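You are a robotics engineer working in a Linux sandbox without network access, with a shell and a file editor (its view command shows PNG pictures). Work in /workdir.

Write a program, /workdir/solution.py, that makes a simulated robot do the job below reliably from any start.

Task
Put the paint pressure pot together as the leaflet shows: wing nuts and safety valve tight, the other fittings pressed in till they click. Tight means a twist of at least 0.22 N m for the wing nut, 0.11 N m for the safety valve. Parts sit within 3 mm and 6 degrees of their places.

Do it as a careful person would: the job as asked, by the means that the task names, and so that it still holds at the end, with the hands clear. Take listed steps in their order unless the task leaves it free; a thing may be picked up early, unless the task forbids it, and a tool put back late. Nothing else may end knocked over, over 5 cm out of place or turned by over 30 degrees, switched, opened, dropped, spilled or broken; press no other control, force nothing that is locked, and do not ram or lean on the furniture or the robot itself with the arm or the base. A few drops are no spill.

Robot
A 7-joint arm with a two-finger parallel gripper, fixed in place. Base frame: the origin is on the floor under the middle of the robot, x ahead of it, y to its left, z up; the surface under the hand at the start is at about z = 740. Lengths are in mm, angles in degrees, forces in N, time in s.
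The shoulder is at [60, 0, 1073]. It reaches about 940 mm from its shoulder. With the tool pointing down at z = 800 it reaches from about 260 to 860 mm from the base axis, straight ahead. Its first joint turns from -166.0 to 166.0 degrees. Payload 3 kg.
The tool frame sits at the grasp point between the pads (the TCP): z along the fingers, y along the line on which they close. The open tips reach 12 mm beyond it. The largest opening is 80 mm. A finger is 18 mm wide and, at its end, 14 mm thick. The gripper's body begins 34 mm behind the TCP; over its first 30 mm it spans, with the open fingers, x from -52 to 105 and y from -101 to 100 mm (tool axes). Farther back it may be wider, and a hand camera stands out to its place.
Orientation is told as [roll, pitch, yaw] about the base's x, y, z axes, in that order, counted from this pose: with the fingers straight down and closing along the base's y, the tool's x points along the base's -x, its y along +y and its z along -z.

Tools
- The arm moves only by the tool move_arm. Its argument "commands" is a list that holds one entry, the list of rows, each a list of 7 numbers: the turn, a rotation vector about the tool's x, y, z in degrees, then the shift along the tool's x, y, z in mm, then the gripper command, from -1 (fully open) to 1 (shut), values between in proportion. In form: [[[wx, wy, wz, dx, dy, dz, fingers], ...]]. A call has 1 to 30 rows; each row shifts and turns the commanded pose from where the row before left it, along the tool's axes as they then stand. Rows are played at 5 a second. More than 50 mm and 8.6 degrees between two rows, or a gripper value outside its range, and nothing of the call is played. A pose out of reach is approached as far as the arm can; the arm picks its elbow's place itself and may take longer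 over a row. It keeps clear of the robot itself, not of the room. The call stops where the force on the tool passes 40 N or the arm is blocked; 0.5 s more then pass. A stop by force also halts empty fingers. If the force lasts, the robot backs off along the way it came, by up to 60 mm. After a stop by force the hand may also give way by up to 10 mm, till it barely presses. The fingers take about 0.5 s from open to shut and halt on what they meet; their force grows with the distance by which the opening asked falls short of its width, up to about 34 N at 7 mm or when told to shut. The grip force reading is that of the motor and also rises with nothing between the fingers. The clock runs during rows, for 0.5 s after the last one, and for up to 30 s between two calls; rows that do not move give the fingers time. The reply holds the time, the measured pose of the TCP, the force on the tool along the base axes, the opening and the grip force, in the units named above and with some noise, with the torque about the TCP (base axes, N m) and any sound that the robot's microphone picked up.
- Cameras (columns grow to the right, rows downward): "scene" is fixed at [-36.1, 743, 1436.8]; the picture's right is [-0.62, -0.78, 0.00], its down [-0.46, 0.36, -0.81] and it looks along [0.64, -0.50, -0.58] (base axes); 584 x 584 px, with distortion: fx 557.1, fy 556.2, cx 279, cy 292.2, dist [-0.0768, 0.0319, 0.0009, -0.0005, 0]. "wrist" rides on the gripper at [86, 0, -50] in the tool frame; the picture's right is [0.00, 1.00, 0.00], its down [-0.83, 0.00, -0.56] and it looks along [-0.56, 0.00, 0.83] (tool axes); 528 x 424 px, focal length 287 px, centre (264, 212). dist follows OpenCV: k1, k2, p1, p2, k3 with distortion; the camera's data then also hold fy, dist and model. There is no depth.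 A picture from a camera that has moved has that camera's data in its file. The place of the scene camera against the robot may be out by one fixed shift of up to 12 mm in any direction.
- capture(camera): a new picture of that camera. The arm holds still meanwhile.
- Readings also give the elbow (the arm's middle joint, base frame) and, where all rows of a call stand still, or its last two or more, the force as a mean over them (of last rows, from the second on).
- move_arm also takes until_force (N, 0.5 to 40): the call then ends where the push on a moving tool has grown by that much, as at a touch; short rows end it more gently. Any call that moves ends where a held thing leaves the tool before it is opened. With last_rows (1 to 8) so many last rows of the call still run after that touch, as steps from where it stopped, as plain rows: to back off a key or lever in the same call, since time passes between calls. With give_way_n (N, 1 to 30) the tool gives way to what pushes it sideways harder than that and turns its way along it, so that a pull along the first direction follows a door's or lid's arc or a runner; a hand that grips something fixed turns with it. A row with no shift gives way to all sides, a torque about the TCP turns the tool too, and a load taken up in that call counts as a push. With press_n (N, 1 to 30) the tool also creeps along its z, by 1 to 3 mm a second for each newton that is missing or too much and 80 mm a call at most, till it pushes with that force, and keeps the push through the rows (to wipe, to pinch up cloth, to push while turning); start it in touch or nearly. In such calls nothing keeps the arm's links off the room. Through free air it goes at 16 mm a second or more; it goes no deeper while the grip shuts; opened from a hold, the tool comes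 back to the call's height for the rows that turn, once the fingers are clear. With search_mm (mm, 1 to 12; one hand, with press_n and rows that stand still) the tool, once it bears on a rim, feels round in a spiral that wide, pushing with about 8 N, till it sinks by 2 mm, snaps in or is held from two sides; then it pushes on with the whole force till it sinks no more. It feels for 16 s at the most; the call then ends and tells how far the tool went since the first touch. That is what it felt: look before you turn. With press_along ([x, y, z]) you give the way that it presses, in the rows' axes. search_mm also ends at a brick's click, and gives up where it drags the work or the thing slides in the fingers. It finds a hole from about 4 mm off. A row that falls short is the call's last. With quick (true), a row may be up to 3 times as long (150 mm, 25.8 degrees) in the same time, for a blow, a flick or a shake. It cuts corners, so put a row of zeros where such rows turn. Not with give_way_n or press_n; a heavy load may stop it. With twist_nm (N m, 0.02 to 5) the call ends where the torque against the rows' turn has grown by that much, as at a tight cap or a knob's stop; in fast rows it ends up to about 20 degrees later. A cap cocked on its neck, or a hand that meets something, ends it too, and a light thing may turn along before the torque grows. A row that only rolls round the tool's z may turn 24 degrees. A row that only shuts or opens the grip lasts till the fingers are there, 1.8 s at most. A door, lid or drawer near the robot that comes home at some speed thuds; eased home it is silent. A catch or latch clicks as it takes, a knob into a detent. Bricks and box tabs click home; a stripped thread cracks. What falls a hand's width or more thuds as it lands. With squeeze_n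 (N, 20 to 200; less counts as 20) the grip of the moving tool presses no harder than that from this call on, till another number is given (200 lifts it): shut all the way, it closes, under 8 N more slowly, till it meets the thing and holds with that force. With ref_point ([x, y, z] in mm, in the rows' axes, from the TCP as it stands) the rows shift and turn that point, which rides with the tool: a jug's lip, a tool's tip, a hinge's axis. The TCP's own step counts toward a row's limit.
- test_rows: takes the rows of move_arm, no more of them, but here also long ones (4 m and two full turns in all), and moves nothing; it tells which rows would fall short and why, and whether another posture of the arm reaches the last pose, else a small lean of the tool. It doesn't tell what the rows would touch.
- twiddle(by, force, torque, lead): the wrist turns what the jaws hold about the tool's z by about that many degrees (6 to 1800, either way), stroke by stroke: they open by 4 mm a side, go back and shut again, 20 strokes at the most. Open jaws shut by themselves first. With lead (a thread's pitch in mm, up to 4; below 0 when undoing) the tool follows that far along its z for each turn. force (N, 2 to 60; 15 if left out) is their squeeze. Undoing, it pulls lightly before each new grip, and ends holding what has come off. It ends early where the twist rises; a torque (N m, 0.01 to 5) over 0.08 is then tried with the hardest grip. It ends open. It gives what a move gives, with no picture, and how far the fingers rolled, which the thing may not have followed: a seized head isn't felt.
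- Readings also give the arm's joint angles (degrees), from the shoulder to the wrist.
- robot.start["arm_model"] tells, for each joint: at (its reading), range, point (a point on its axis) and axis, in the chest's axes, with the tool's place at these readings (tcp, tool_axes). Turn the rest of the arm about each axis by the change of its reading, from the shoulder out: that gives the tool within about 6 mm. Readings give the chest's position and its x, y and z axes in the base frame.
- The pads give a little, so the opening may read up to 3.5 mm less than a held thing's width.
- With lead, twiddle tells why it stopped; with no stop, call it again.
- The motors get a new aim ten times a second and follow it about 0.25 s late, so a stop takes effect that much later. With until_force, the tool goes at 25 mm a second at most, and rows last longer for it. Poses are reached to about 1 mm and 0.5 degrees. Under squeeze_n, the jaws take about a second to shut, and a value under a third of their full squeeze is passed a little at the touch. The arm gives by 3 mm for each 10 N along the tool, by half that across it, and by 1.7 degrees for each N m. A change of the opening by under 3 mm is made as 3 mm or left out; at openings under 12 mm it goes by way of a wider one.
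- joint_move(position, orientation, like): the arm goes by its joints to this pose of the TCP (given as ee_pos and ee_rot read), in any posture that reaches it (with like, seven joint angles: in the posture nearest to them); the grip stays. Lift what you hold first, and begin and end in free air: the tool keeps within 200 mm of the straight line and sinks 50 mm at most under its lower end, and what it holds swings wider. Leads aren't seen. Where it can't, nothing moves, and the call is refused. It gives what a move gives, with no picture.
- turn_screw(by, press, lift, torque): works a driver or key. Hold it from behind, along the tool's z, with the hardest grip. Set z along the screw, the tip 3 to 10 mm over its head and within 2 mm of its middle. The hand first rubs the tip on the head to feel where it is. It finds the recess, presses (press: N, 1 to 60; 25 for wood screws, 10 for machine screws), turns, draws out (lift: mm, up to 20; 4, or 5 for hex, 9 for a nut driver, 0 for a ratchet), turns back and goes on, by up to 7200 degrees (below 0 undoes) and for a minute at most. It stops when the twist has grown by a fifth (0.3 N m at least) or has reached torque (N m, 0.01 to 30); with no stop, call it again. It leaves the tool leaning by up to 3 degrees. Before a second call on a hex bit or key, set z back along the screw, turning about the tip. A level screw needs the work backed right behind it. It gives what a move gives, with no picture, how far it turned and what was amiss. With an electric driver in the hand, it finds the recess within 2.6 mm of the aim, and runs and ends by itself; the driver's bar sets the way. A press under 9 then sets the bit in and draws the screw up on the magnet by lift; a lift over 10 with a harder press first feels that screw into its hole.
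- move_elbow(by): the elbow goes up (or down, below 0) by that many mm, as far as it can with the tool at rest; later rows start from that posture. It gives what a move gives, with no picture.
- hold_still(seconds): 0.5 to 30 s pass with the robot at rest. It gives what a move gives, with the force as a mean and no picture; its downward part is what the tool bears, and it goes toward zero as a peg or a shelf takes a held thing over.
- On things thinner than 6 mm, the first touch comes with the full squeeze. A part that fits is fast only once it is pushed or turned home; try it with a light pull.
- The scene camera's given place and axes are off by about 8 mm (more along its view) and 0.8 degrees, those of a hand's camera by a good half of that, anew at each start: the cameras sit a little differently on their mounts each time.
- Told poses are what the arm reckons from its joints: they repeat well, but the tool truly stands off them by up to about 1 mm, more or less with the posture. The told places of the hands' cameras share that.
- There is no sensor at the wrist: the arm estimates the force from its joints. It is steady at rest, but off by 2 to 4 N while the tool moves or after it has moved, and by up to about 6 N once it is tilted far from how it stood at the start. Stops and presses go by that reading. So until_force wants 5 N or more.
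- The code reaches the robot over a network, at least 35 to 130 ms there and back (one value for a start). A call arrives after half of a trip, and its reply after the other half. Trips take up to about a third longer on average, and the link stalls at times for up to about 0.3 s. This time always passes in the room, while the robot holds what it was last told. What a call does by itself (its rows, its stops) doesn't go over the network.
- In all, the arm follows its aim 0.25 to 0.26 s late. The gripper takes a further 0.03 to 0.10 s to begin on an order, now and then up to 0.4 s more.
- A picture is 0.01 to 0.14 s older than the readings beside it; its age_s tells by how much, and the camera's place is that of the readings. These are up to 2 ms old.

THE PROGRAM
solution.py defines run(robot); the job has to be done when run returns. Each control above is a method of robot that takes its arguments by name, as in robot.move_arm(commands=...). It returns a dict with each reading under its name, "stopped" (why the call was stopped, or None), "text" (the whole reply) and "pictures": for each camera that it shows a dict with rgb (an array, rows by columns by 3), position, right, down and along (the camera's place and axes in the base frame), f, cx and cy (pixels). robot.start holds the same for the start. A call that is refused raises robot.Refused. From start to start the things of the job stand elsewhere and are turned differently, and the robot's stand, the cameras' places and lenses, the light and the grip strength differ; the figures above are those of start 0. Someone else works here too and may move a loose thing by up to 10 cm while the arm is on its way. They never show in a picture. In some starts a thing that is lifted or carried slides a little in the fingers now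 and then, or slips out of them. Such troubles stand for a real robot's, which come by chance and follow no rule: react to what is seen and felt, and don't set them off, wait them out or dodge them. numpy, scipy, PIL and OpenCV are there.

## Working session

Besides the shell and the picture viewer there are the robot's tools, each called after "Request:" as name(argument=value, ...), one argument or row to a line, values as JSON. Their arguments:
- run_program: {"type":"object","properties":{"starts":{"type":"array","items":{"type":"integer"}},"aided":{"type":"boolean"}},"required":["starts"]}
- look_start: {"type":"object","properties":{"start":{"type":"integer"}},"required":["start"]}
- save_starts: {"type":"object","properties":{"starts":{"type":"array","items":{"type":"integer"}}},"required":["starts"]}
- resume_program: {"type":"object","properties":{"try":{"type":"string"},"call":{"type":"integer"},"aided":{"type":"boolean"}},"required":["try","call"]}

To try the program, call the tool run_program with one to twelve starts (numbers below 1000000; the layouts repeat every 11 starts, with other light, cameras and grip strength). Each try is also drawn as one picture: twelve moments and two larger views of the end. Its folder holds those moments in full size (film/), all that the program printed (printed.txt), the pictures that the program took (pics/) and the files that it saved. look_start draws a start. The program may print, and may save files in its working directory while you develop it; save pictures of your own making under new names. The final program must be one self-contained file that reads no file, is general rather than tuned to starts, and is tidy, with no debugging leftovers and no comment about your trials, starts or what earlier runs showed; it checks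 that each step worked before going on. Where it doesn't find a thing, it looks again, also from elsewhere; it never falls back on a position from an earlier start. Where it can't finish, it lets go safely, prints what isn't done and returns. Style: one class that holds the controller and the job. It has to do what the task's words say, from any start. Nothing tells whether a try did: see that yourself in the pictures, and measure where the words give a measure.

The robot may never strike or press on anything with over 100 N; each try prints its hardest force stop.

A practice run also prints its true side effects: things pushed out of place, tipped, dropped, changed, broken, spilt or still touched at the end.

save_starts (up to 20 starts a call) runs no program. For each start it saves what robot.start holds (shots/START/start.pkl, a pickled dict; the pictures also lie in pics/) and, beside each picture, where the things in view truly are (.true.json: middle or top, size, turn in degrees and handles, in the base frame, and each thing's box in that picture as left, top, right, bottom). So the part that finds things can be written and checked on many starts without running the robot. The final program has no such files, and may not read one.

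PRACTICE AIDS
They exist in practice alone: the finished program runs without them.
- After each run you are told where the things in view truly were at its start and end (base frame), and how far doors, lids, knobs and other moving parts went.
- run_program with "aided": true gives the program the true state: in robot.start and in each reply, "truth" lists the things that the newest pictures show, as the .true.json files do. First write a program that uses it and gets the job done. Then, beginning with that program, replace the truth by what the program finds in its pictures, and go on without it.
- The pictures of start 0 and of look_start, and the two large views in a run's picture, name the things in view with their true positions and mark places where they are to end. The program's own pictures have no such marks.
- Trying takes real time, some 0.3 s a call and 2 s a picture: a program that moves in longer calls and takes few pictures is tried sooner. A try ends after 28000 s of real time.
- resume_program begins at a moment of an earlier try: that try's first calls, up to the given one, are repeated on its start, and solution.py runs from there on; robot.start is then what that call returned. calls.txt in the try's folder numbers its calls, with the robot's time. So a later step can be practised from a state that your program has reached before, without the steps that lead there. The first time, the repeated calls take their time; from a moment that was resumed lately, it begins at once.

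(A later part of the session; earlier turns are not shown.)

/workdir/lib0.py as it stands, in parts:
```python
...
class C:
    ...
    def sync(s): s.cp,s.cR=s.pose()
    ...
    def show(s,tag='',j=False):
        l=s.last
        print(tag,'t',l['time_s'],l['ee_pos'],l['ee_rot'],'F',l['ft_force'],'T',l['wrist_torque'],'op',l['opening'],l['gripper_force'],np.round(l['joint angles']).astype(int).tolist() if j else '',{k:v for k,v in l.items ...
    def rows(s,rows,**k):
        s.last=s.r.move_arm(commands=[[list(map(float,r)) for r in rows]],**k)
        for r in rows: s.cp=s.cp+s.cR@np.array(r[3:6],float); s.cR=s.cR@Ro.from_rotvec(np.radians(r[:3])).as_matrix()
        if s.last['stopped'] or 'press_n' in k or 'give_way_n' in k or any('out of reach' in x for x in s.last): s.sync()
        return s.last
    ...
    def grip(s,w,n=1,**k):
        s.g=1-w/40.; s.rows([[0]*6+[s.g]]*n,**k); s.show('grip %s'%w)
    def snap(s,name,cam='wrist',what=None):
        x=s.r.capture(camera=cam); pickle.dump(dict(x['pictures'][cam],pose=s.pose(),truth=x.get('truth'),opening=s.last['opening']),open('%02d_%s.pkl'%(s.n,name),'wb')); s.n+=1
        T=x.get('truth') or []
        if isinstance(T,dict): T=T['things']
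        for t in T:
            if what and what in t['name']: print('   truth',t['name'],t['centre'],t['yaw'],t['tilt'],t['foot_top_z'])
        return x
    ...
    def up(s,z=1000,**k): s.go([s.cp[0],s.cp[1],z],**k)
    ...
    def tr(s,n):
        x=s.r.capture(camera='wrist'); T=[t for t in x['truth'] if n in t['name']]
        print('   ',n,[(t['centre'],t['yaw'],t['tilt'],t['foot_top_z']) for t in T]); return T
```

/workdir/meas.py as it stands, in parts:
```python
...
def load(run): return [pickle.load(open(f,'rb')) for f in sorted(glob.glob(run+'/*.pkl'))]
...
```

Request:
resume_program(
  try="runs/015_start0",
  call=286,
  aided=true,
)

```text
start 0: the program ran to its end; ended at 442 s after 70 calls; force stops 0; side effects: pp tube is still touched; picture: runs/016_start0/film.png
truly, at the start (base frame, mm): pot liner middle [776.0, -227.0, 813.0], turned 46.0 degrees; lid gasket middle [746.0, -55.0, 766.0], turned -90.0 degrees; pot lid middle [721.0, 385.0, 782.0], turned -90.0 degrees; wing nut middle [496.0, 532.0, 760.0], turned -108.0 degrees; wing nut middle [507.0, 453.0, 760.0], turned -92.0 degrees; wing nut middle [572.0, 449.0, 760.0], turned 73.0 degrees; wing nut middle [483.0, 608.0, 748.0], turned 17.0 degrees; pickup tube middle [556.0, -25.0, 837.0], turned -90.0 degrees; air regulator middle [556.0, -90.0, 789.0], turned -90.0 degrees; regulator knob middle [635.0, -45.0, 763.0], turned 84.0 degrees; pressure gauge middle [493.0, -212.0, 773.0], turned -177.0 degrees; safety valve middle [556.0, -225.0, 785.0], turned -90.0 degrees; pressure pot middle [706.0, 145.0, 831.0], turned -90.0 degrees
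truly, at the end (base frame, mm): pot lid middle [706.0, 146.0, 906.0], turned -92.0 degrees; wing nut middle [497.0, 535.0, 760.0], turned -108.0 degrees; wing nut middle [648.0, 206.0, 904.0], turned 64.0 degrees; wing nut middle [574.0, 451.0, 760.0], turned 73.0 degrees; wing nut middle [483.0, 608.0, 748.0], turned 17.0 degrees; pickup tube middle [707.0, 192.0, 868.0], turned -90.0 degrees; air regulator middle [556.0, -90.0, 789.0], turned -90.0 degrees; regulator knob middle [635.0, -45.0, 763.0], turned 84.0 degrees; pressure gauge middle [493.0, -212.0, 773.0], turned -177.0 degrees; safety valve middle [656.0, 148.0, 920.0], turned 70.0 degrees; pressure pot middle [706.0, 145.0, 831.0], turned -92.0 degrees; paint pot board middle [671.0, 145.0, 776.0], turned -90.0 degrees; leaflet middle [1054.0, 362.0, 873.0], turned -83.0 degrees
, 0.0] F [-8.5, -3.5, 30.5] T [-0.08, 0.22, 0.03] op 21.3 34.2  
    tube [([707.0, 192.0, 858.0], -90.0, 0, [773.0, 944.0])]
up t 425.4 [707.2, 192.7, 917.4] [-0.2, -0.6, -0.1] F [-6.6, -3.0, 27.3] T [-0.15, 0.15, 0.04] op 21.3 33.9  
    tube [([708.0, 192.0, 858.0], -90.0, 0, [773.0, 944.0])]
up t 426.7 [707.2, 192.7, 917.4] [-0.2, -0.5, -0.1] F [-5.4, -2.5, 23.4] T [-0.13, 0.15, 0.0] op 21.3 33.0  
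    tube [([708.0, 192.0, 858.0], -90.0, 0, [773.0, 944.0])]
up t 428.0 [707.3, 192.7, 917.4] [-0.2, -0.5, -0.1] F [-4.1, -2.2, 20.3] T [-0.12, 0.14, -0.01] op 21.3 34.4  
    tube [([708.0, 192.0, 858.0], -90.0, 0, [773.0, 944.0])]
up t 429.2 [707.3, 192.7, 917.5] [-0.2, -0.4, -0.2] F [-2.7, -1.6, 16.7] T [-0.14, 0.11, 0.03] op 21.3 34.1  
    tube [([708.0, 192.0, 858.0], -90.0, 0, [773.0, 944.0])]
up t 430.6 [707.3, 192.7, 917.5] [-0.2, -0.4, -0.1] F [-1.3, -1.5, 13.2] T [-0.07, 0.1, 0.02] op 21.3 33.7  
    tube [([708.0, 192.0, 858.0], -90.0, 0, [773.0, 944.0])]
up t 431.9 [707.3, 192.7, 917.6] [-0.2, -0.3, -0.1] F [0.0, -1.1, 9.6] T [-0.05, 0.09, 0.04] op 21.1 34.0  
    tube [([708.0, 192.0, 858.0], -90.0, 0, [773.0, 944.0])]
up t 433.1 [707.3, 192.7, 917.7] [-0.1, -0.3, 0.0] F [1.3, -0.8, 6.3] T [0.0, 0.07, 0.06] op 21.1 33.9  
    tube [([708.0, 192.0, 859.0], -90.0, 0, [773.0, 944.0])]
up t 434.4 [707.0, 192.6, 917.8] [-0.1, -0.2, -0.1] F [2.0, -0.9, 3.0] T [0.04, 0.04, 0.09] op 21.3 33.8  
    tube [([707.0, 192.0, 859.0], -90.0, 0, [773.0, 944.0])]
up t 435.7 [706.3, 192.6, 917.8] [-0.1, -0.1, -0.1] F [3.2, -0.2, -0.4] T [0.04, 0.01, 0.0] op 21.3 33.3  
    tube [([707.0, 192.0, 859.0], -90.0, 0, [773.0, 944.0])]
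up t 437.0 [706.4, 192.4, 918.9] [-0.1, -0.1, -0.1] F [3.5, -1.0, -1.8] T [0.02, 0.03, -0.09] op 21.3 34.0  
    tube [([707.0, 192.0, 860.0], -90.0, 0, [774.0, 945.0])]
up t 438.3 [706.2, 192.0, 921.6] [-0.1, -0.1, -0.1] F [3.3, -2.3, -1.5] T [0.11, -0.02, -0.12] op 21.3 34.4  
    tube [([707.0, 192.0, 862.0], -90.0, 0, [777.0, 948.0])]
up t 439.6 [706.2, 192.5, 923.5] [-0.1, -0.1, -0.1] F [3.8, -1.1, -2.3] T [0.07, -0.09, -0.2] op 21.3 34.0  
    tube [([707.0, 192.0, 864.0], -90.0, 0, [779.0, 950.0])]
up t 440.9 [706.3, 192.3, 925.0] [-0.1, 0.0, -0.1] F [1.8, -0.9, -1.8] T [0.09, -0.03, -0.22] op 21.3 34.1  
    tube [([707.0, 192.0, 866.0], -90.0, 0, [780.0, 952.0])]
up t 442.2 [706.4, 192.6, 926.8] [-0.1, 0.1, -0.1] F [0.9, -1.0, -1.2] T [0.0, 0.06, -0.22] op 21.3 34.3  
    tube [([707.0, 192.0, 868.0], -90.0, 0, [782.0, 953.0])]
```

```bash
cd /workdir; cat runs/016_start0/printed.txt | cut -c1-200
```

```text
up t 390.3 [707.4, 191.7, 917.4] [-0.5, -0.4, 89.9] F [-7.6, -3.7, 23.9] T [0.07, 0.42, 0.04] op 21.3 33.7  
    tube [([708.0, 192.0, 858.0], 0.0, 1, [773.0, 944.0])]
up t 391.6 [707.5, 191.7, 917.4] [-0.5, -0.3, 89.9] F [-7.4, -3.7, 22.8] T [0.07, 0.41, 0.04] op 21.3 33.9  
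    tube [([708.0, 192.0, 858.0], 0.0, 1, [773.0, 944.0])]
up t 392.9 [707.5, 191.7, 917.4] [-0.5, -0.3, 89.9] F [-6.1, -3.1, 18.8] T [0.09, 0.36, 0.01] op 21.3 34.5  
    tube [([708.0, 192.0, 858.0], 0.0, 1, [773.0, 944.0])]
up t 394.1 [707.5, 191.7, 917.5] [-0.5, -0.3, 89.9] F [-4.8, -3.0, 15.7] T [0.1, 0.32, 0.02] op 21.3 34.6  
    tube [([708.0, 192.0, 858.0], 0.0, 1, [773.0, 944.0])]
up t 395.4 [707.5, 191.7, 917.5] [-0.6, -0.4, 89.9] F [-1.5, -0.9, 11.8] T [0.1, 0.23, 0.01] op 21.1 34.2  
    tube [([708.0, 192.0, 858.0], 0.0, 1, [773.0, 944.0])]
up t 396.8 [707.5, 191.8, 917.6] [-0.6, -0.3, 89.9] F [-2.4, -2.2, 8.8] T [0.09, 0.19, 0.02] op 21.3 33.7  
    tube [([708.0, 192.0, 858.0], 0.0, 1, [773.0, 944.0])]
up t 398.1 [707.3, 191.7, 917.6] [-0.6, -0.3, 89.9] F [0.5, -0.3, 4.7] T [0.1, 0.12, 0.01] op 21.1 34.0  
    tube [([708.0, 192.0, 859.0], 0.0, 1, [773.0, 944.0])]
up t 399.4 [707.3, 191.7, 917.7] [-0.6, -0.2, 89.9] F [0.2, -1.5, 1.7] T [0.09, 0.1, -0.01] op 21.3 34.1  
    tube [([708.0, 192.0, 859.0], 0.0, 1, [773.0, 944.0])]
up t 400.7 [706.7, 192.0, 918.0] [-0.4, -0.2, 90.0] F [0.6, -0.9, -1.4] T [0.08, 0.14, -0.05] op 21.3 34.4  
    tube [([707.0, 192.0, 859.0], 0.0, 0, [773.0, 944.0])]
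up t 402.0 [706.7, 192.0, 919.6] [-0.4, -0.2, 90.0] F [0.2, -0.9, -2.5] T [0.1, 0.09, -0.06] op 21.3 33.8  
    tube [([707.0, 192.0, 861.0], 0.0, 0, [775.0, 946.0])]
up t 403.3 [706.8, 191.7, 921.4] [-0.4, -0.2, 90.0] F [0.6, -0.8, -2.3] T [0.09, 0.1, -0.09] op 21.3 33.8  
    tube [([707.0, 192.0, 862.0], 0.0, 0, [777.0, 948.0])]
up t 404.6 [706.6, 191.7, 923.9] [-0.4, -0.2, 90.0] F [0.7, -1.6, -1.5] T [0.18, 0.08, -0.14] op 21.3 34.0  
    tube [([707.0, 192.0, 865.0], 0.0, 0, [779.0, 950.0])]
up t 405.9 [706.7, 191.7, 925.5] [-0.4, -0.2, 90.0] F [0.9, -1.4, -1.3] T [0.1, 0.06, -0.17] op 21.3 34.2  
    tube [([707.0, 192.0, 866.0], 0.0, 0, [781.0, 952.0])]
up t 407.3 [706.7, 191.8, 927.1] [-0.4, -0.2, 90.0] F [1.0, -1.1, -2.2] T [0.13, 0.26, -0.13] op 21.3 33.4  
    tube [([707.0, 192.0, 869.0], 0.0, 0, [783.0, 954.0])]
go [706.7 191.8 927.1] -> t 410.6 [706.9, 192.1, 927.5] [-0.1, 0.2, 0.1] F [0.5, -0.9, -2.4] T [0.0, 0.16, -0.19] op 21.3 34.0  
go [706. 192. 925.] -> t 411.6 [706.1, 191.7, 926.3] [-0.1, 0.1, 0.1] F [2.7, -1.5, -2.0] T [0.05, 0.06, -0.01] op 21.3 33.9  
go [706. 192. 925.] -> t 412.6 [706.2, 192.0, 924.6] [-0.1, 0.2, 0.1] F [1.3, -1.2, -2.4] T [0.23, 0.06, 0.0] op 21.3 34.1  
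press 6 t 414.8 [706.4, 192.4, 917.6] [-0.2, 0.1, 0.0] F [-1.8, -1.4, 4.9] T [0.04, 0.13, 0.01] op 21.3 33.8  
    tube [([707.0, 192.0, 859.0], -90.0, 1, [773.0, 944.0])]
press 12 t 417.1 [706.3, 192.4, 917.5] [-0.2, -0.2, 0.1] F [-0.4, -1.2, 10.6] T [0.0, 0.13, 0.05] op 21.3 33.6  
    tube [([707.0, 192.0, 858.0], -90.0, 0, [773.0, 944.0])]
press 18 t 419.4 [706.4, 192.4, 917.4] [-0.2, -0.3, 0.0] F [-3.4, -1.9, 18.0] T [-0.06, 0.16, 0.04] op 21.3 34.1  
    tube [([707.0, 192.0, 858.0], -90.0, 0, [773.0, 944.0])]
press 24 t 421.7 [706.5, 192.4, 917.3] [-0.2, -0.4, 0.0] F [-5.3, -2.4, 23.4] T [-0.07, 0.19, 0.02] op 21.3 33.9  
    tube [([707.0, 192.0, 858.0], -90.0, 0, [773.0, 944.0])]
press 30 t 424.0 [706.6, 192.5, 917.3] [-0.2, -0.5, 0.0] F [-8.5, -3.5, 30.5] T [-0.08, 0.22, 0.03] op 21.3 34.2  
    tube [([707.0, 192.0, 858.0], -90.0, 0, [773.0, 944.0])]
up t 425.4 [707.2, 192.7, 917.4] [-0.2, -0.6, -0.1] F [-6.6, -3.0, 27.3] T [-0.15, 0.15, 0.04] op 21.3 33.9  
    tube [([708.0, 192.0, 858.0], -90.0, 0, [773.0, 944.0])]
up t 426.7 [707.2, 192.7, 917.4] [-0.2, -0.5, -0.1] F [-5.4, -2.5, 23.4] T [-0.13, 0.15, 0.0] op 21.3 33.0  
    tube [([708.0, 192.0, 858.0], -90.0, 0, [773.0, 944.0])]
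up t 428.0 [707.3, 192.7, 917.4] [-0.2, -0.5, -0.1] F [-4.1, -2.2, 20.3] T [-0.12, 0.14, -0.01] op 21.3 34.4  
    tube [([708.0, 192.0, 858.0], -90.0, 0, [773.0, 944.0])]
up t 429.2 [707.3, 192.7, 917.5] [-0.2, -0.4, -0.2] F [-2.7, -1.6, 16.7] T [-0.14, 0.11, 0.03] op 21.3 34.1  
    tube [([708.0, 192.0, 858.0], -90.0, 0, [773.0, 944.0])]
up t 430.6 [707.3, 192.7, 917.5] [-0.2, -0.4, -0.1] F [-1.3, -1.5, 13.2] T [-0.07, 0.1, 0.02] op 21.3 33.7  
    tube [([708.0, 192.0, 858.0], -90.0, 0, [773.0, 944.0])]
up t 431.9 [707.3, 192.7, 917.6] [-0.2, -0.3, -0.1] F [0.0, -1.1, 9.6] T [-0.05, 0.09, 0.04] op 21.1 34.0  
    tube [([708.0, 192.0, 858.0], -90.0, 0, [773.0, 944.0])]
up t 433.1 [707.3, 192.7, 917.7] [-0.1, -0.3, 0.0] F [1.3, -0.8, 6.3] T [0.0, 0.07, 0.06] op 21.1 33.9  
    tube [([708.0, 192.0, 859.0], -90.0, 0, [773.0, 944.0])]
up t 434.4 [707.0, 192.6, 917.8] [-0.1, -0.2, -0.1] F [2.0, -0.9, 3.0] T [0.04, 0.04, 0.09] op 21.3 33.8  
    tube [([707.0, 192.0, 859.0], -90.0, 0, [773.0, 944.0])]
up t 435.7 [706.3, 192.6, 917.8] [-0.1, -0.1, -0.1] F [3.2, -0.2, -0.4] T [0.04, 0.01, 0.0] op 21.3 33.3  
    tube [([707.0, 192.0, 859.0], -90.0, 0, [773.0, 944.0])]
up t 437.0 [706.4, 192.4, 918.9] [-0.1, -0.1, -0.1] F [3.5, -1.0, -1.8] T [0.02, 0.03, -0.09] op 21.3 34.0  
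    tube [([707.0, 192.0, 860.0], -90.0, 0, [774.0, 945.0])]
up t 438.3 [706.2, 192.0, 921.6] [-0.1, -0.1, -0.1] F [3.3, -2.3, -1.5] T [0.11, -0.02, -0.12] op 21.3 34.4  
    tube [([707.0, 192.0, 862.0], -90.0, 0, [777.0, 948.0])]
up t 439.6 [706.2, 192.5, 923.5] [-0.1, -0.1, -0.1] F [3.8, -1.1, -2.3] T [0.07, -0.09, -0.2] op 21.3 34.0  
    tube [([707.0, 192.0, 864.0], -90.0, 0, [779.0, 950.0])]
up t 440.9 [706.3, 192.3, 925.0] [-0.1, 0.0, -0.1] F [1.8, -0.9, -1.8] T [0.09, -0.03, -0.22] op 21.3 34.1  
    tube [([707.0, 192.0, 866.0], -90.0, 0, [780.0, 952.0])]
up t 442.2 [706.4, 192.6, 926.8] [-0.1, 0.1, -0.1] F [0.9, -1.0, -1.2] T [0.0, 0.06, -0.22] op 21.3 34.3  
    tube [([707.0, 192.0, 868.0], -90.0, 0, [782.0, 953.0])]
```

View /tmp/m.png

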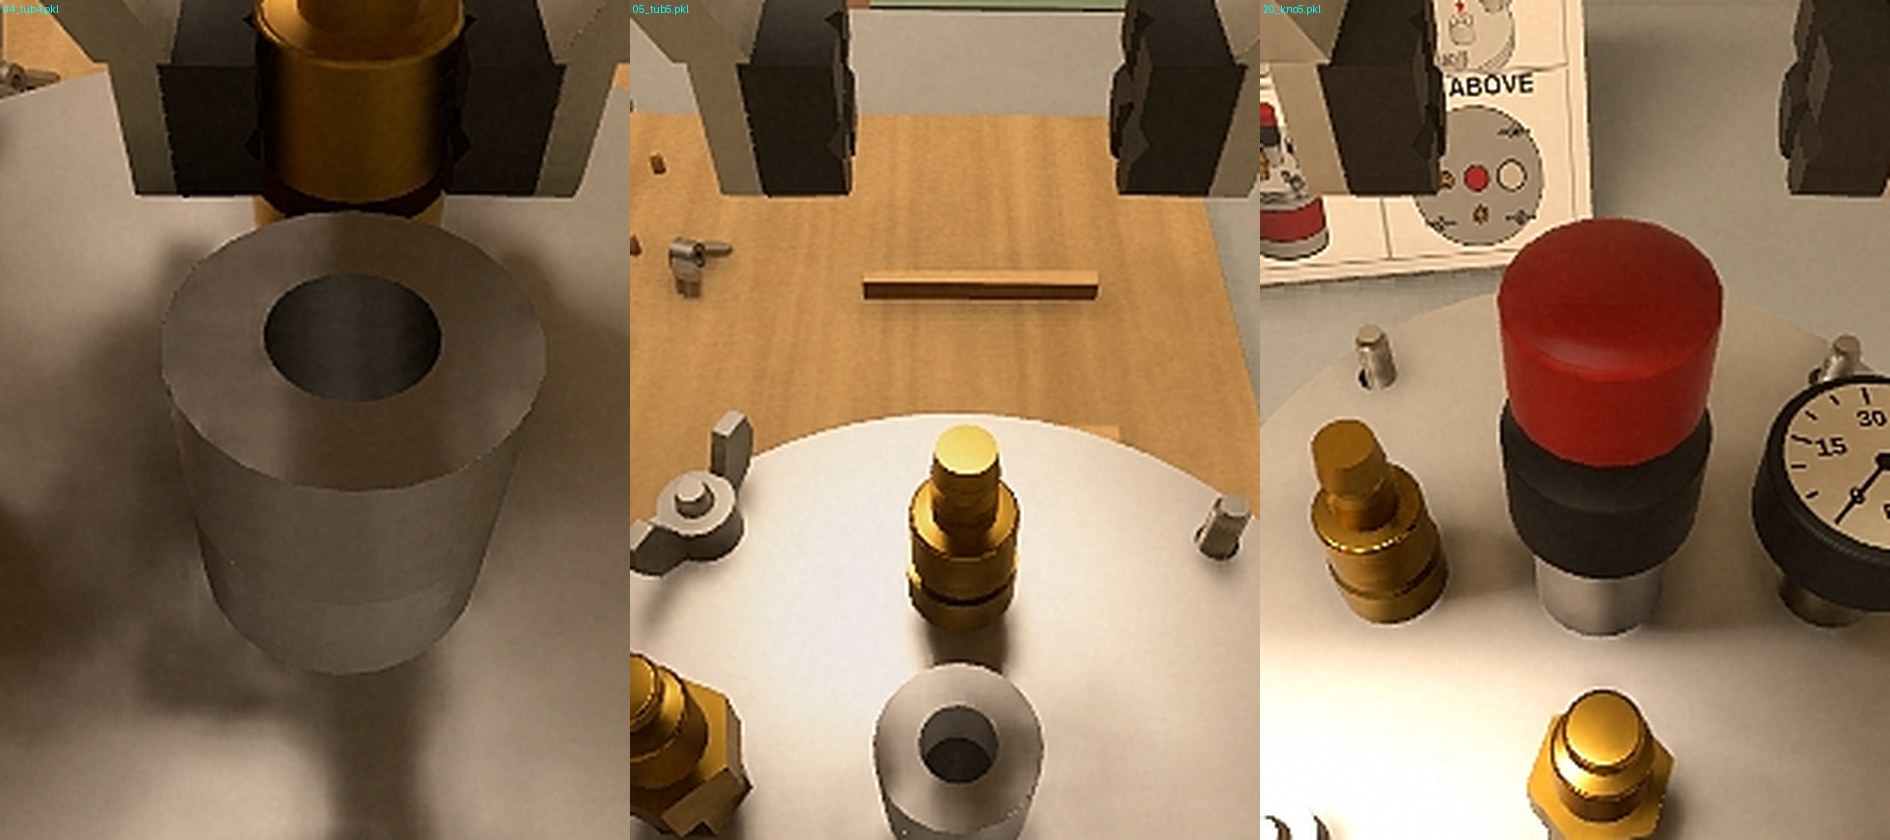

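```bash
cd /workdir; cat > solution.py <<'EOF'
import sys; sys.path.insert(0,'/workdir')
from lib0 import *
def run(robot):
    c=C(robot,1)
    c.rows([[0,0,0,0,0,-16,1]]+[[0]*6+[1]]*2); c.show('up'); c.sync()
    c.grip(30,1); c.up(923,settle=1); c.grip(0,1); c.tr('tube')
    for f in (6,12,15,18,21,24,30):
        c.rows([[0]*6+[1]]*8,press_n=f); c.show('press %d'%f); c.tr('tube')
        if 'heard' in c.last: break
    c.snap('t')
    for i in range(10):
        c.rows([[0,0,0,0,0,-2,1]]+[[0]*6+[1]]*2); c.show('up'); c.tr('tube')
        if c.last['ft_force'][2]<-6: break
    print(c.last['text'])
EOF
```

```text
(no output)
```

Request:
resume_program(
  try="runs/015_start0",
  call=286,
  aided=true,
)

```text
start 0: the program ran to its end; ended at 410 s after 26 calls; force stops 0; side effects: pp tube is still touched; picture: runs/017_start0/film.png
truly, at the start (base frame, mm): pot liner middle [776.0, -227.0, 813.0], turned 46.0 degrees; lid gasket middle [746.0, -55.0, 766.0], turned -90.0 degrees; pot lid middle [721.0, 385.0, 782.0], turned -90.0 degrees; wing nut middle [496.0, 532.0, 760.0], turned -108.0 degrees; wing nut middle [507.0, 453.0, 760.0], turned -92.0 degrees; wing nut middle [572.0, 449.0, 760.0], turned 73.0 degrees; wing nut middle [483.0, 608.0, 748.0], turned 17.0 degrees; pickup tube middle [556.0, -25.0, 837.0], turned -90.0 degrees; air regulator middle [556.0, -90.0, 789.0], turned -90.0 degrees; regulator knob middle [635.0, -45.0, 763.0], turned 84.0 degrees; pressure gauge middle [493.0, -212.0, 773.0], turned -177.0 degrees; safety valve middle [556.0, -225.0, 785.0], turned -90.0 degrees; pressure pot middle [706.0, 145.0, 831.0], turned -90.0 degrees
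truly, at the end (base frame, mm): pot lid middle [706.0, 146.0, 906.0], turned -92.0 degrees; wing nut middle [497.0, 535.0, 760.0], turned -108.0 degrees; wing nut middle [648.0, 205.0, 904.0], turned 63.0 degrees; wing nut middle [573.0, 451.0, 760.0], turned 73.0 degrees; wing nut middle [483.0, 608.0, 748.0], turned 17.0 degrees; pickup tube middle [707.0, 191.0, 856.0], turned 1.0 degrees; air regulator middle [556.0, -90.0, 789.0], turned -90.0 degrees; regulator knob middle [635.0, -45.0, 763.0], turned 84.0 degrees; pressure gauge middle [493.0, -212.0, 773.0], turned -177.0 degrees; safety valve middle [656.0, 147.0, 920.0], turned 70.0 degrees; pressure pot middle [705.0, 145.0, 831.0], turned -92.0 degrees; paint pot board middle [671.0, 145.0, 776.0], turned -90.0 degrees; leaflet middle [1054.0, 362.0, 873.0], turned -83.0 degrees
.  191.6 923. ] -> t 393.0 [706.0, 192.3, 920.7] [-0.4, -0.1, 90.0] F [0.1, 0.2, -1.1] T [-0.03, 0.08, -0.24] op 30.2 0.1  
grip 0 t 394.0 [706.1, 192.2, 920.8] [-0.4, -0.1, 90.0] F [0.0, -0.1, -1.0] T [-0.03, 0.08, -0.25] op 21.0 34.2  
    tube [([707.0, 191.0, 857.0], 1.0, 1, [772.0, 943.0])]
press 6 t 396.3 [707.0, 192.3, 920.7] [-0.6, -0.2, 90.1] F [-0.2, 0.7, 4.9] T [0.01, 0.1, -0.26] op 21.0 33.9  
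    tube [([708.0, 191.0, 857.0], 1.0, 1, [771.0, 943.0])]
press 12 t 398.6 [707.2, 192.2, 920.6] [-0.7, -0.2, 90.1] F [-3.1, -0.5, 11.4] T [-0.05, 0.14, -0.25] op 21.0 33.7  
    tube [([708.0, 191.0, 857.0], 1.0, 1, [771.0, 943.0])]
press 15 t 400.9 [706.6, 192.3, 919.4] [-0.6, -0.2, 90.0] F [-6.0, -1.4, 13.9] T [0.03, 0.24, -0.18] op 21.0 34.2  {'heard': 'snap'}
    tube [([707.0, 191.0, 856.0], 1.0, 1, [770.0, 942.0])]
up t 402.2 [706.7, 192.3, 919.4] [-0.6, -0.2, 90.0] F [-5.5, -1.1, 12.8] T [0.03, 0.25, -0.19] op 21.0 34.0  
    tube [([707.0, 191.0, 856.0], 1.0, 1, [770.0, 942.0])]
up t 403.6 [706.7, 192.3, 919.4] [-0.6, -0.2, 90.0] F [-4.3, -0.6, 8.7] T [0.05, 0.17, -0.2] op 21.0 34.3  
    tube [([707.0, 191.0, 856.0], 1.0, 1, [770.0, 942.0])]
up t 404.8 [706.7, 192.3, 919.4] [-0.6, -0.2, 90.0] F [-3.3, -0.6, 6.0] T [0.04, 0.14, -0.2] op 21.0 33.9  
    tube [([707.0, 191.0, 856.0], 1.0, 1, [770.0, 942.0])]
up t 406.1 [706.7, 192.3, 919.4] [-0.6, -0.2, 90.0] F [-2.1, -0.2, 2.9] T [0.06, 0.08, -0.22] op 21.0 34.1  
    tube [([707.0, 191.0, 856.0], 1.0, 1, [770.0, 942.0])]
up t 407.4 [706.7, 192.4, 919.4] [-0.6, -0.1, 90.0] F [-0.1, 0.2, -0.7] T [0.06, 0.04, -0.2] op 21.0 34.0  
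    tube [([707.0, 191.0, 856.0], 1.0, 1, [770.0, 942.0])]
up t 408.9 [706.7, 192.4, 919.5] [-0.5, -0.1, 90.0] F [1.4, 0.9, -2.9] T [-0.01, 0.05, -0.2] op 21.0 34.5  
    tube [([707.0, 191.0, 856.0], 1.0, 1, [770.0, 942.0])]
up t 410.1 [706.7, 192.4, 919.5] [-0.5, -0.1, 90.0] F [0.4, 0.4, -7.7] T [0.02, 0.09, -0.21] op 21.0 34.0  
    tube [([707.0, 191.0, 856.0], 1.0, 1, [770.0, 942.0])]
time_s: 410.1
ee_pos: [706.7, 192.4, 919.5]
ee_rot: [-0.5, -0.1, 90.0]
ft_force: [0.4, 0.4, -7.7]
mean force: [0.23, 0.4, -6.57]
wrist_torque: [0.02, 0.09, -0.21]
opening: 21.0
gripper_force: 34.0
joint angles: [17.6, 31.0, -1.2, 97.7, 0.7, 50.8, -73.9]
elbow: [283.0, 69.1, 1301.8]
joints allow a turn about the tool's z of: [220.0, -160.0]
chest position: [0.3, 0.0, 1073.0]
chest axes: [[1.0, 0.0, -0.0003], [0.0, 1.0, -0.0001], [0.0003, 0.0001, 1.0]]
stops so far: 5, the hardest at 40 N
```

```bash
cd /workdir; cat runs/017_start0/printed.txt | cut -c1-200
```

```text
up t 390.3 [707.0, 191.6, 917.7] [-0.4, -0.1, 90.0] F [0.2, -1.1, 2.3] T [0.04, 0.02, -0.02] op 21.3 33.6  
grip 30 t 392.0 [707.0, 191.6, 917.8] [-0.4, -0.1, 90.0] F [0.0, 0.0, -0.9] T [0.02, 0.03, -0.04] op 30.2 0.0  
go [707.  191.6 923. ] -> t 393.0 [706.0, 192.3, 920.7] [-0.4, -0.1, 90.0] F [0.1, 0.2, -1.1] T [-0.03, 0.08, -0.24] op 30.2 0.1  
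grip 0 t 394.0 [706.1, 192.2, 920.8] [-0.4, -0.1, 90.0] F [0.0, -0.1, -1.0] T [-0.03, 0.08, -0.25] op 21.0 34.2  
    tube [([707.0, 191.0, 857.0], 1.0, 1, [772.0, 943.0])]
press 6 t 396.3 [707.0, 192.3, 920.7] [-0.6, -0.2, 90.1] F [-0.2, 0.7, 4.9] T [0.01, 0.1, -0.26] op 21.0 33.9  
    tube [([708.0, 191.0, 857.0], 1.0, 1, [771.0, 943.0])]
press 12 t 398.6 [707.2, 192.2, 920.6] [-0.7, -0.2, 90.1] F [-3.1, -0.5, 11.4] T [-0.05, 0.14, -0.25] op 21.0 33.7  
    tube [([708.0, 191.0, 857.0], 1.0, 1, [771.0, 943.0])]
press 15 t 400.9 [706.6, 192.3, 919.4] [-0.6, -0.2, 90.0] F [-6.0, -1.4, 13.9] T [0.03, 0.24, -0.18] op 21.0 34.2  {'heard': 'snap'}
    tube [([707.0, 191.0, 856.0], 1.0, 1, [770.0, 942.0])]
up t 402.2 [706.7, 192.3, 919.4] [-0.6, -0.2, 90.0] F [-5.5, -1.1, 12.8] T [0.03, 0.25, -0.19] op 21.0 34.0  
    tube [([707.0, 191.0, 856.0], 1.0, 1, [770.0, 942.0])]
up t 403.6 [706.7, 192.3, 919.4] [-0.6, -0.2, 90.0] F [-4.3, -0.6, 8.7] T [0.05, 0.17, -0.2] op 21.0 34.3  
    tube [([707.0, 191.0, 856.0], 1.0, 1, [770.0, 942.0])]
up t 404.8 [706.7, 192.3, 919.4] [-0.6, -0.2, 90.0] F [-3.3, -0.6, 6.0] T [0.04, 0.14, -0.2] op 21.0 33.9  
    tube [([707.0, 191.0, 856.0], 1.0, 1, [770.0, 942.0])]
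up t 406.1 [706.7, 192.3, 919.4] [-0.6, -0.2, 90.0] F [-2.1, -0.2, 2.9] T [0.06, 0.08, -0.22] op 21.0 34.1  
    tube [([707.0, 191.0, 856.0], 1.0, 1, [770.0, 942.0])]
up t 407.4 [706.7, 192.4, 919.4] [-0.6, -0.1, 90.0] F [-0.1, 0.2, -0.7] T [0.06, 0.04, -0.2] op 21.0 34.0  
    tube [([707.0, 191.0, 856.0], 1.0, 1, [770.0, 942.0])]
up t 408.9 [706.7, 192.4, 919.5] [-0.5, -0.1, 90.0] F [1.4, 0.9, -2.9] T [-0.01, 0.05, -0.2] op 21.0 34.5  
    tube [([707.0, 191.0, 856.0], 1.0, 1, [770.0, 942.0])]
up t 410.1 [706.7, 192.4, 919.5] [-0.5, -0.1, 90.0] F [0.4, 0.4, -7.7] T [0.02, 0.09, -0.21] op 21.0 34.0  
    tube [([707.0, 191.0, 856.0], 1.0, 1, [770.0, 942.0])]
time_s: 410.1
ee_pos: [706.7, 192.4, 919.5]
ee_rot: [-0.5, -0.1, 90.0]
ft_force: [0.4, 0.4, -7.7]
mean force: [0.23, 0.4, -6.57]
wrist_torque: [0.02, 0.09, -0.21]
opening: 21.0
gripper_force: 34.0
joint angles: [17.6, 31.0, -1.2, 97.7, 0.7, 50.8, -73.9]
elbow: [283.0, 69.1, 1301.8]
joints allow a turn about the tool's z of: [220.0, -160.0]
chest position: [0.3, 0.0, 1073.0]
chest axes: [[1.0, 0.0, -0.0003], [0.0, 1.0, -0.0001], [0.0003, 0.0001, 1.0]]
stops so far: 5, the hardest at 40 N
```

```bash
cd /workdir
cat > ortho.py <<'EOF'
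import pickle,json,numpy as np,cv2
ims=[]
for n in range(11):
    s=pickle.load(open(f'shots/{n}/start.pkl','rb')); p=s['pictures']['scene']
    T=json.load(open(f'shots/{n}/pics/000_scene.true.json'))['things']
    pot=[t for t in T if t['name']=='pressure pot'][0]; a=np.radians(pot['yaw']+90); M=np.array([[np.cos(a),-np.sin(a)],[np.sin(a),np.cos(a)]])
    xs=np.arange(700,-400,-3.);ys=np.arange(900,-800,-3.)
    X,Y=np.meshgrid(xs,ys,indexing='ij'); P=np.stack([X,Y],-1)@M.T+pot['centre'][:2]; P=np.dstack([P,0*X+740])
    R=np.array([p['right'],p['down'],p['along']]); q=(P-p['position'])@R.T
    x=q[...,0]/q[...,2];y=q[...,1]/q[...,2];r=x*x+y*y;k=p['dist'];g=1+k[0]*r+k[1]*r*r
    im=cv2.remap(p['rgb'],(p['f']*x*g+p['cx']).astype('f4'),(p['fy']*y*g+p['cy']).astype('f4'),cv2.INTER_LINEAR)[...,::-1].copy()
    for v in range(-300,701,100): cv2.line(im,(0,int((700-v)/3)),(8,int((700-v)/3)),(0,255,255),1)
    for v in range(-700,901,100): cv2.line(im,(int((900-v)/3),0),(int((900-v)/3),8 if v else 20),(0,255,255),1)
    cv2.line(im,(500,0),(500,400),(255,255,0),1); cv2.line(im,(0,318),(600,318),(255,255,0),1); cv2.line(im,(0,158),(600,158),(255,255,0),1)
    ims.append(im)
    b=lambda t:(np.round((np.array(t['centre'][:2])-pot['centre'][:2])@M).astype(int).tolist(),t['centre'][2],t['yaw']-pot['yaw']-90,t['tilt'])
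    print(n,pot['centre'],pot['yaw'],'robot',np.round(-np.array(pot['centre'][:2])@M))
    for t in T:
        if t['name'] in('pot liner','wing nut','regulator knob','pressure gauge','leaflet'): print('    ',t['name'],*b(t))
ims.append(ims[0]*0)
cv2.imwrite('/tmp/m.png',np.vstack([np.hstack(ims[i:i+3]) for i in range(0,12,3)]))
print(s['arm_model']); print(p.keys())
EOF
python3 ortho.py
```

```text
0 [706.0, 145.0, 831.0] -90.0 robot [-706. -145.]
     pot liner [70, -372] 813.0 46.0 0
     wing nut [-210, 387] 760.0 -108.0 90
     wing nut [-199, 308] 760.0 -92.0 90
     wing nut [-134, 304] 760.0 73.0 90
     wing nut [-223, 463] 748.0 17.0 90
     regulator knob [-71, -190] 763.0 84.0 0
     pressure gauge [-213, -357] 773.0 -177.0 0Traceback (most recent call last):
  File "/workdir/ortho.py", line 6, in <module>
    pot=[t for t in T if t['name']=='pressure pot'][0]; a=np.radians(pot['yaw']+90); M=np.array([[np.cos(a),-np.sin(a)],[np.sin(a),np.cos(a)]])
        ~~~~~~~~~~~~~~~~~~~~~~~~~~~~~~~~~~~~~~~~~~~^^^
IndexError: list index out of range
```

View /tmp/m.png

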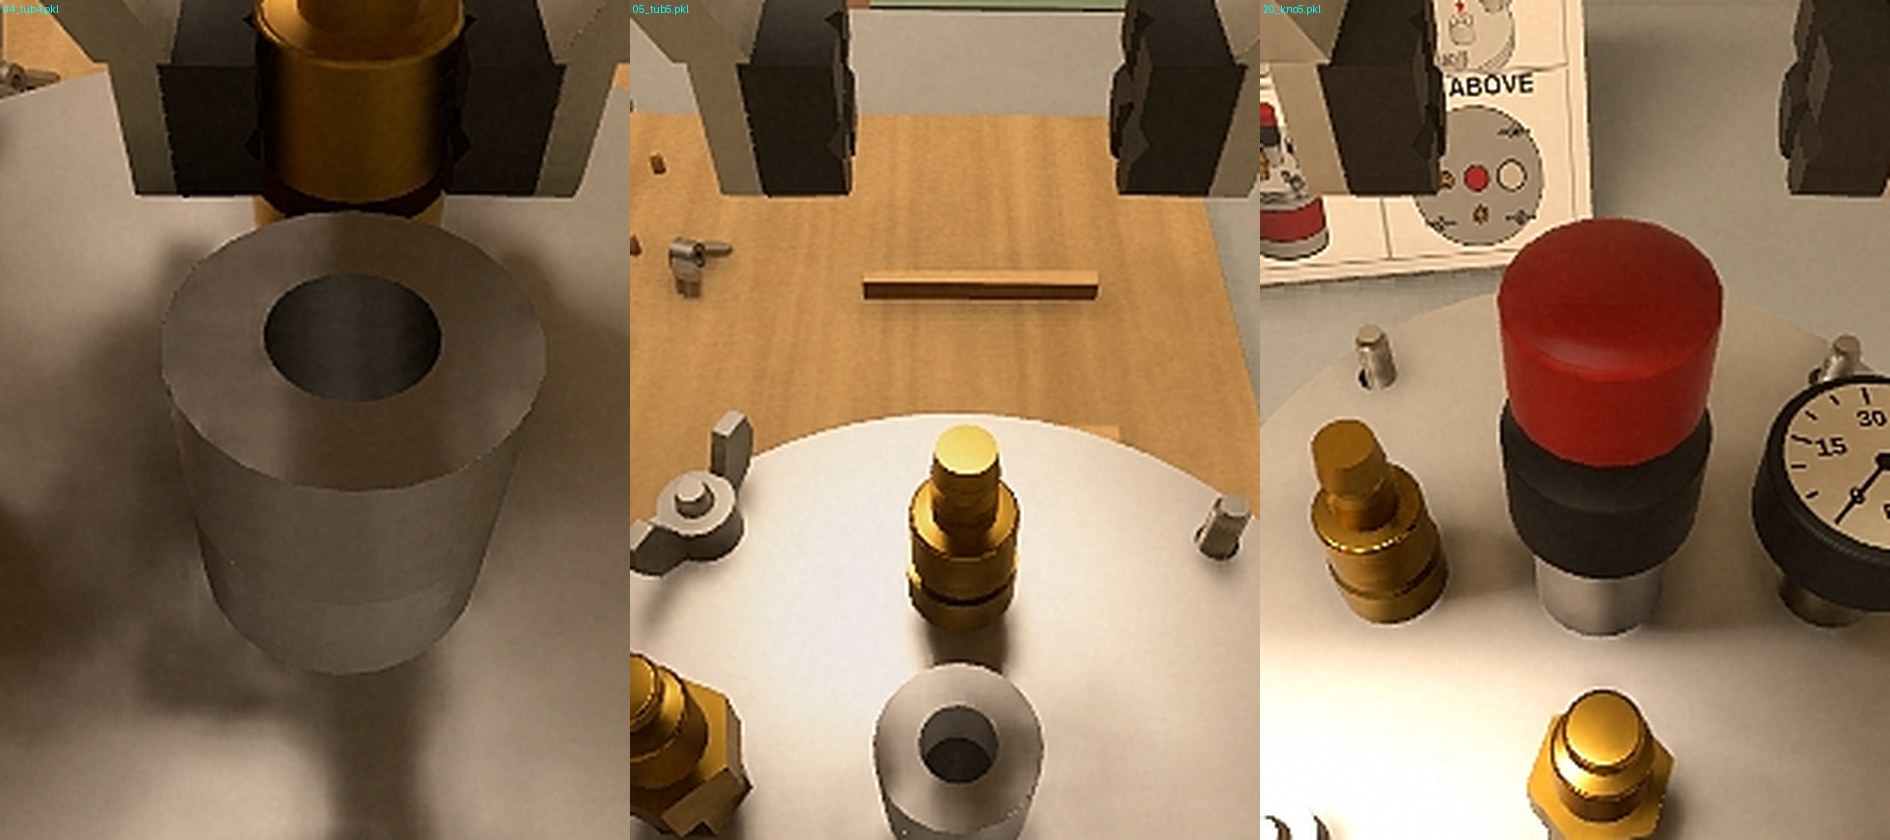

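```bash
cd /workdir; cat > truth.py <<'EOF'
import json,glob,numpy as np
def layout(n):
    """all things of a layout, merged over saved starts"""
    out=[]
    for k in range(n%11,31,11):
        for f in glob.glob(f'/workdir/shots/{k}/pics/*.true.json'):
            for t in json.load(open(f))['things']:
                if not any(o['name']==t['name'] and np.linalg.norm(np.subtract(o['centre'],t['centre']))<8 for o in out): out.append(t)
    return out
def board(n):
    T=layout(n); l=[t for t in T if t['name']=='pot lid'][0]; a=np.radians(l['yaw']+90); M=np.array([[np.cos(a),-np.sin(a)],[np.sin(a),np.cos(a)]])
    return np.array(l['centre'][:2])-M@[15,240],l['yaw']+90,M
EOF
python3 - <<'EOF'
s=open('ortho.py').read()
s=s.replace("    T=json.load(open(f'shots/{n}/pics/000_scene.true.json'))['things']\n    pot=[t for t in T if t['name']=='pressure pot'][0];","    import truth; T=truth.layout(n); c,yw,_=truth.board(n); pot=dict(centre=list(c.round())+[0],yaw=yw-90);")
open('ortho.py','w').write(s)
EOF
python3 ortho.py
```

```text
0 [np.float64(706.0), np.float64(145.0), 0] -90.0 robot [-706. -145.]
     pot liner [70, -372] 813.0 46.0 0
     wing nut [-210, 387] 760.0 -108.0 90
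     wing nut [-199, 308] 760.0 -92.0 90
     wing nut [-134, 304] 760.0 73.0 90
     wing nut [-223, 463] 748.0 17.0 90
     regulator knob [-71, -190] 763.0 84.0 0
     pressure gauge [-213, -357] 773.0 -177.0 0
1 [np.float64(706.0), np.float64(95.0), 0] -90.0 robot [-706.  -95.]
     pot liner [-2, -418] 813.0 -51.0 0
     wing nut [-69, 363] 760.0 15.0 90
     wing nut [-118, 305] 760.0 95.0 90
     wing nut [-130, 260] 760.0 9.0 90
     wing nut [-161, 71] 760.0 -14.0 90
     regulator knob [-229, -36] 758.0 -180.0 28
     pressure gauge [-209, -243] 773.0 61.0 0
2 [np.float64(756.0), np.float64(45.0), 0] -90.0 robot [-756.  -45.]
     pot liner [22, -390] 813.0 -48.0 0
     wing nut [-209, 378] 760.0 -126.0 90
     wing nut [-198, 294] 760.0 68.0 90
     wing nut [-123, 338] 760.0 101.0 90
     wing nut [-220, 458] 750.0 115.0 79
     regulator knob [-213, 106] 763.0 174.0 0
     pressure gauge [-183, -109] 773.0 -153.0 0
3 [np.float64(706.0), np.float64(145.0), 0] -90.0 robot [-706. -145.]
     pot liner [77, -399] 813.0 149.0 0
     wing nut [-168, 356] 760.0 -105.0 90
     wing nut [-111, 392] 760.0 95.0 90
     wing nut [-131, 269] 760.0 118.0 90
     wing nut [-206, 106] 760.0 16.0 90
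     regulator knob [-141, 212] 763.0 -62.0 0
     pressure gauge [-223, -316] 761.0 -109.0 0
4 [np.float64(756.0), np.float64(145.0), 0] -90.0 robot [-756. -145.]
     pot liner [93, -448] 813.0 78.0 0
     wing nut [-111, 389] 760.0 -61.0 90
     wing nut [-201, 340] 760.0 -165.0 90
     wing nut [-128, 293] 760.0 35.0 90
     wing nut [-188, -69] 760.0 -83.0 90
     regulator knob [-210, 200] 763.0 51.0 0
     pressure gauge [-60, -409] 773.0 149.0 0
5 [np.float64(432.0), np.float64(567.0), 0] -45.0 robot [-706.  -95.]
     pot liner [139, -374] 813.0 -97.0 0
     wing nut [-73, 397] 760.0 -150.0 90
     wing nut [-153, 361] 760.0 17.0 90
     wing nut [-187, 264] 760.0 -88.0 90
     wing nut [-199, 27] 760.0 -51.0 90
     regulator knob [-208, -257] 763.0 77.0 0
     pressure gauge [-93, -460] 761.0 -173.0 0
6 [np.float64(706.0), np.float64(95.0), 0] -90.0 robot [-706.  -95.]
     pot liner [76, -374] 813.0 -11.0 0
     wing nut [-106, 383] 760.0 160.0 90
     wing nut [-178, 421] 760.0 -10.0 90
     wing nut [-170, 250] 763.0 0.0 0
     wing nut [-214, 154] 760.0 179.0 90
     regulator knob [-203, 80] 763.0 -88.0 0
     pressure gauge [-168, -79] 773.0 91.0 0
7 [np.float64(656.0), np.float64(95.0), 0] -90.0 robot [-656.  -95.]
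     pot liner [104, -438] 813.0 28.0 0
     wing nut [-192, 370] 760.0 -76.0 90
     wing nut [-78, 408] 760.0 -94.0 90
     wing nut [-117, 386] 760.0 99.0 90
     wing nut [-224, -41] 749.0 103.0 84
     regulator knob [-134, 148] 763.0 -98.0 0
     pressure gauge [-84, -174] 773.0 -167.0 0
8 [np.float64(361.0), np.float64(496.0), 0] -45.0 robot [-606.  -95.]
     pot liner [49, -470] 810.0 -43.0 12
     wing nut [8, 391] 760.0 -27.0 90
     wing nut [-187, 352] 760.0 -76.0 90
     wing nut [-103, 406] 760.0 -84.0 90
     wing nut [-151, -92] 760.0 126.0 90
     regulator knob [-201, 177] 763.0 120.0 0
     pressure gauge [-226, -182] 761.0 -83.0 0
9 [np.float64(656.0), np.float64(145.0), 0] -90.0 robot [-656. -145.]
     pot liner [30, -475] 809.0 -133.0 10
     wing nut [-124, 273] 760.0 -100.0 90
     wing nut [-111, 395] 760.0 -171.0 90
     wing nut [-185, 407] 760.0 -3.0 90
     wing nut [-201, 148] 760.0 86.0 90
     regulator knob [-123, 132] 763.0 -84.0 0
     pressure gauge [-228, -183] 761.0 -65.0 0
10 [np.float64(806.0), np.float64(95.0), 0] -90.0 robot [-806.  -95.]
     pot liner [10, -400] 813.0 -109.0 0
     wing nut [-142, 303] 760.0 174.0 90
     wing nut [-102, 363] 760.0 -3.0 90
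     wing nut [-172, 412] 760.0 128.0 90
     wing nut [-154, 112] 760.0 170.0 90
     regulator knob [-175, -34] 763.0 -24.0 0
     pressure gauge [-152, -426] 773.0 -60.0 0
{'at': [-12.38, -26.17, -17.73, 141.04, -8.56, 64.27, -24.69], 'range': [[-164.0, 164.0], [-99.0, 99.0], [-164.0, 164.0], [6.0, 174.0], [-164.0, 164.0], [-33.0, 179.0], [-209.0, 119.0]], 'point': [[60.0, 0.0, 0.0], [60.0, 0.0, 0.0], [-76.1, 29.9, 283.6], [-12.6, -9.8, 318.3], [328.9, -180.0, 225.2], [328.9, -180.0, 225.2], [408.9, -216.8, 118.3]], 'axis': [[0.0, 0.0, 1.0], [0.2144, 0.9767, 0.0], [-0.4308, 0.0946, 0.8975], [0.4712, 0.8717, 0.1343], [0.8189, -0.3759, -0.4337], [0.4172, 0.9088, 0.0002], [0.0006, 0.0, -1.0]], 'slides': [False, False, False, False, False, False, False], 'tcp': [408.9, -216.8, 18.3], 'tool_axes': [[-1.0, -0.0005, -0.0006], [-0.0005, 1.0, 0.0], [0.0006, 0.0, -1.0]]}
dict_keys(['position', 'right', 'down', 'along', 'f', 'cx', 'cy', 'fy', 'dist', 'model', 'age_s', 'rgb'])
```

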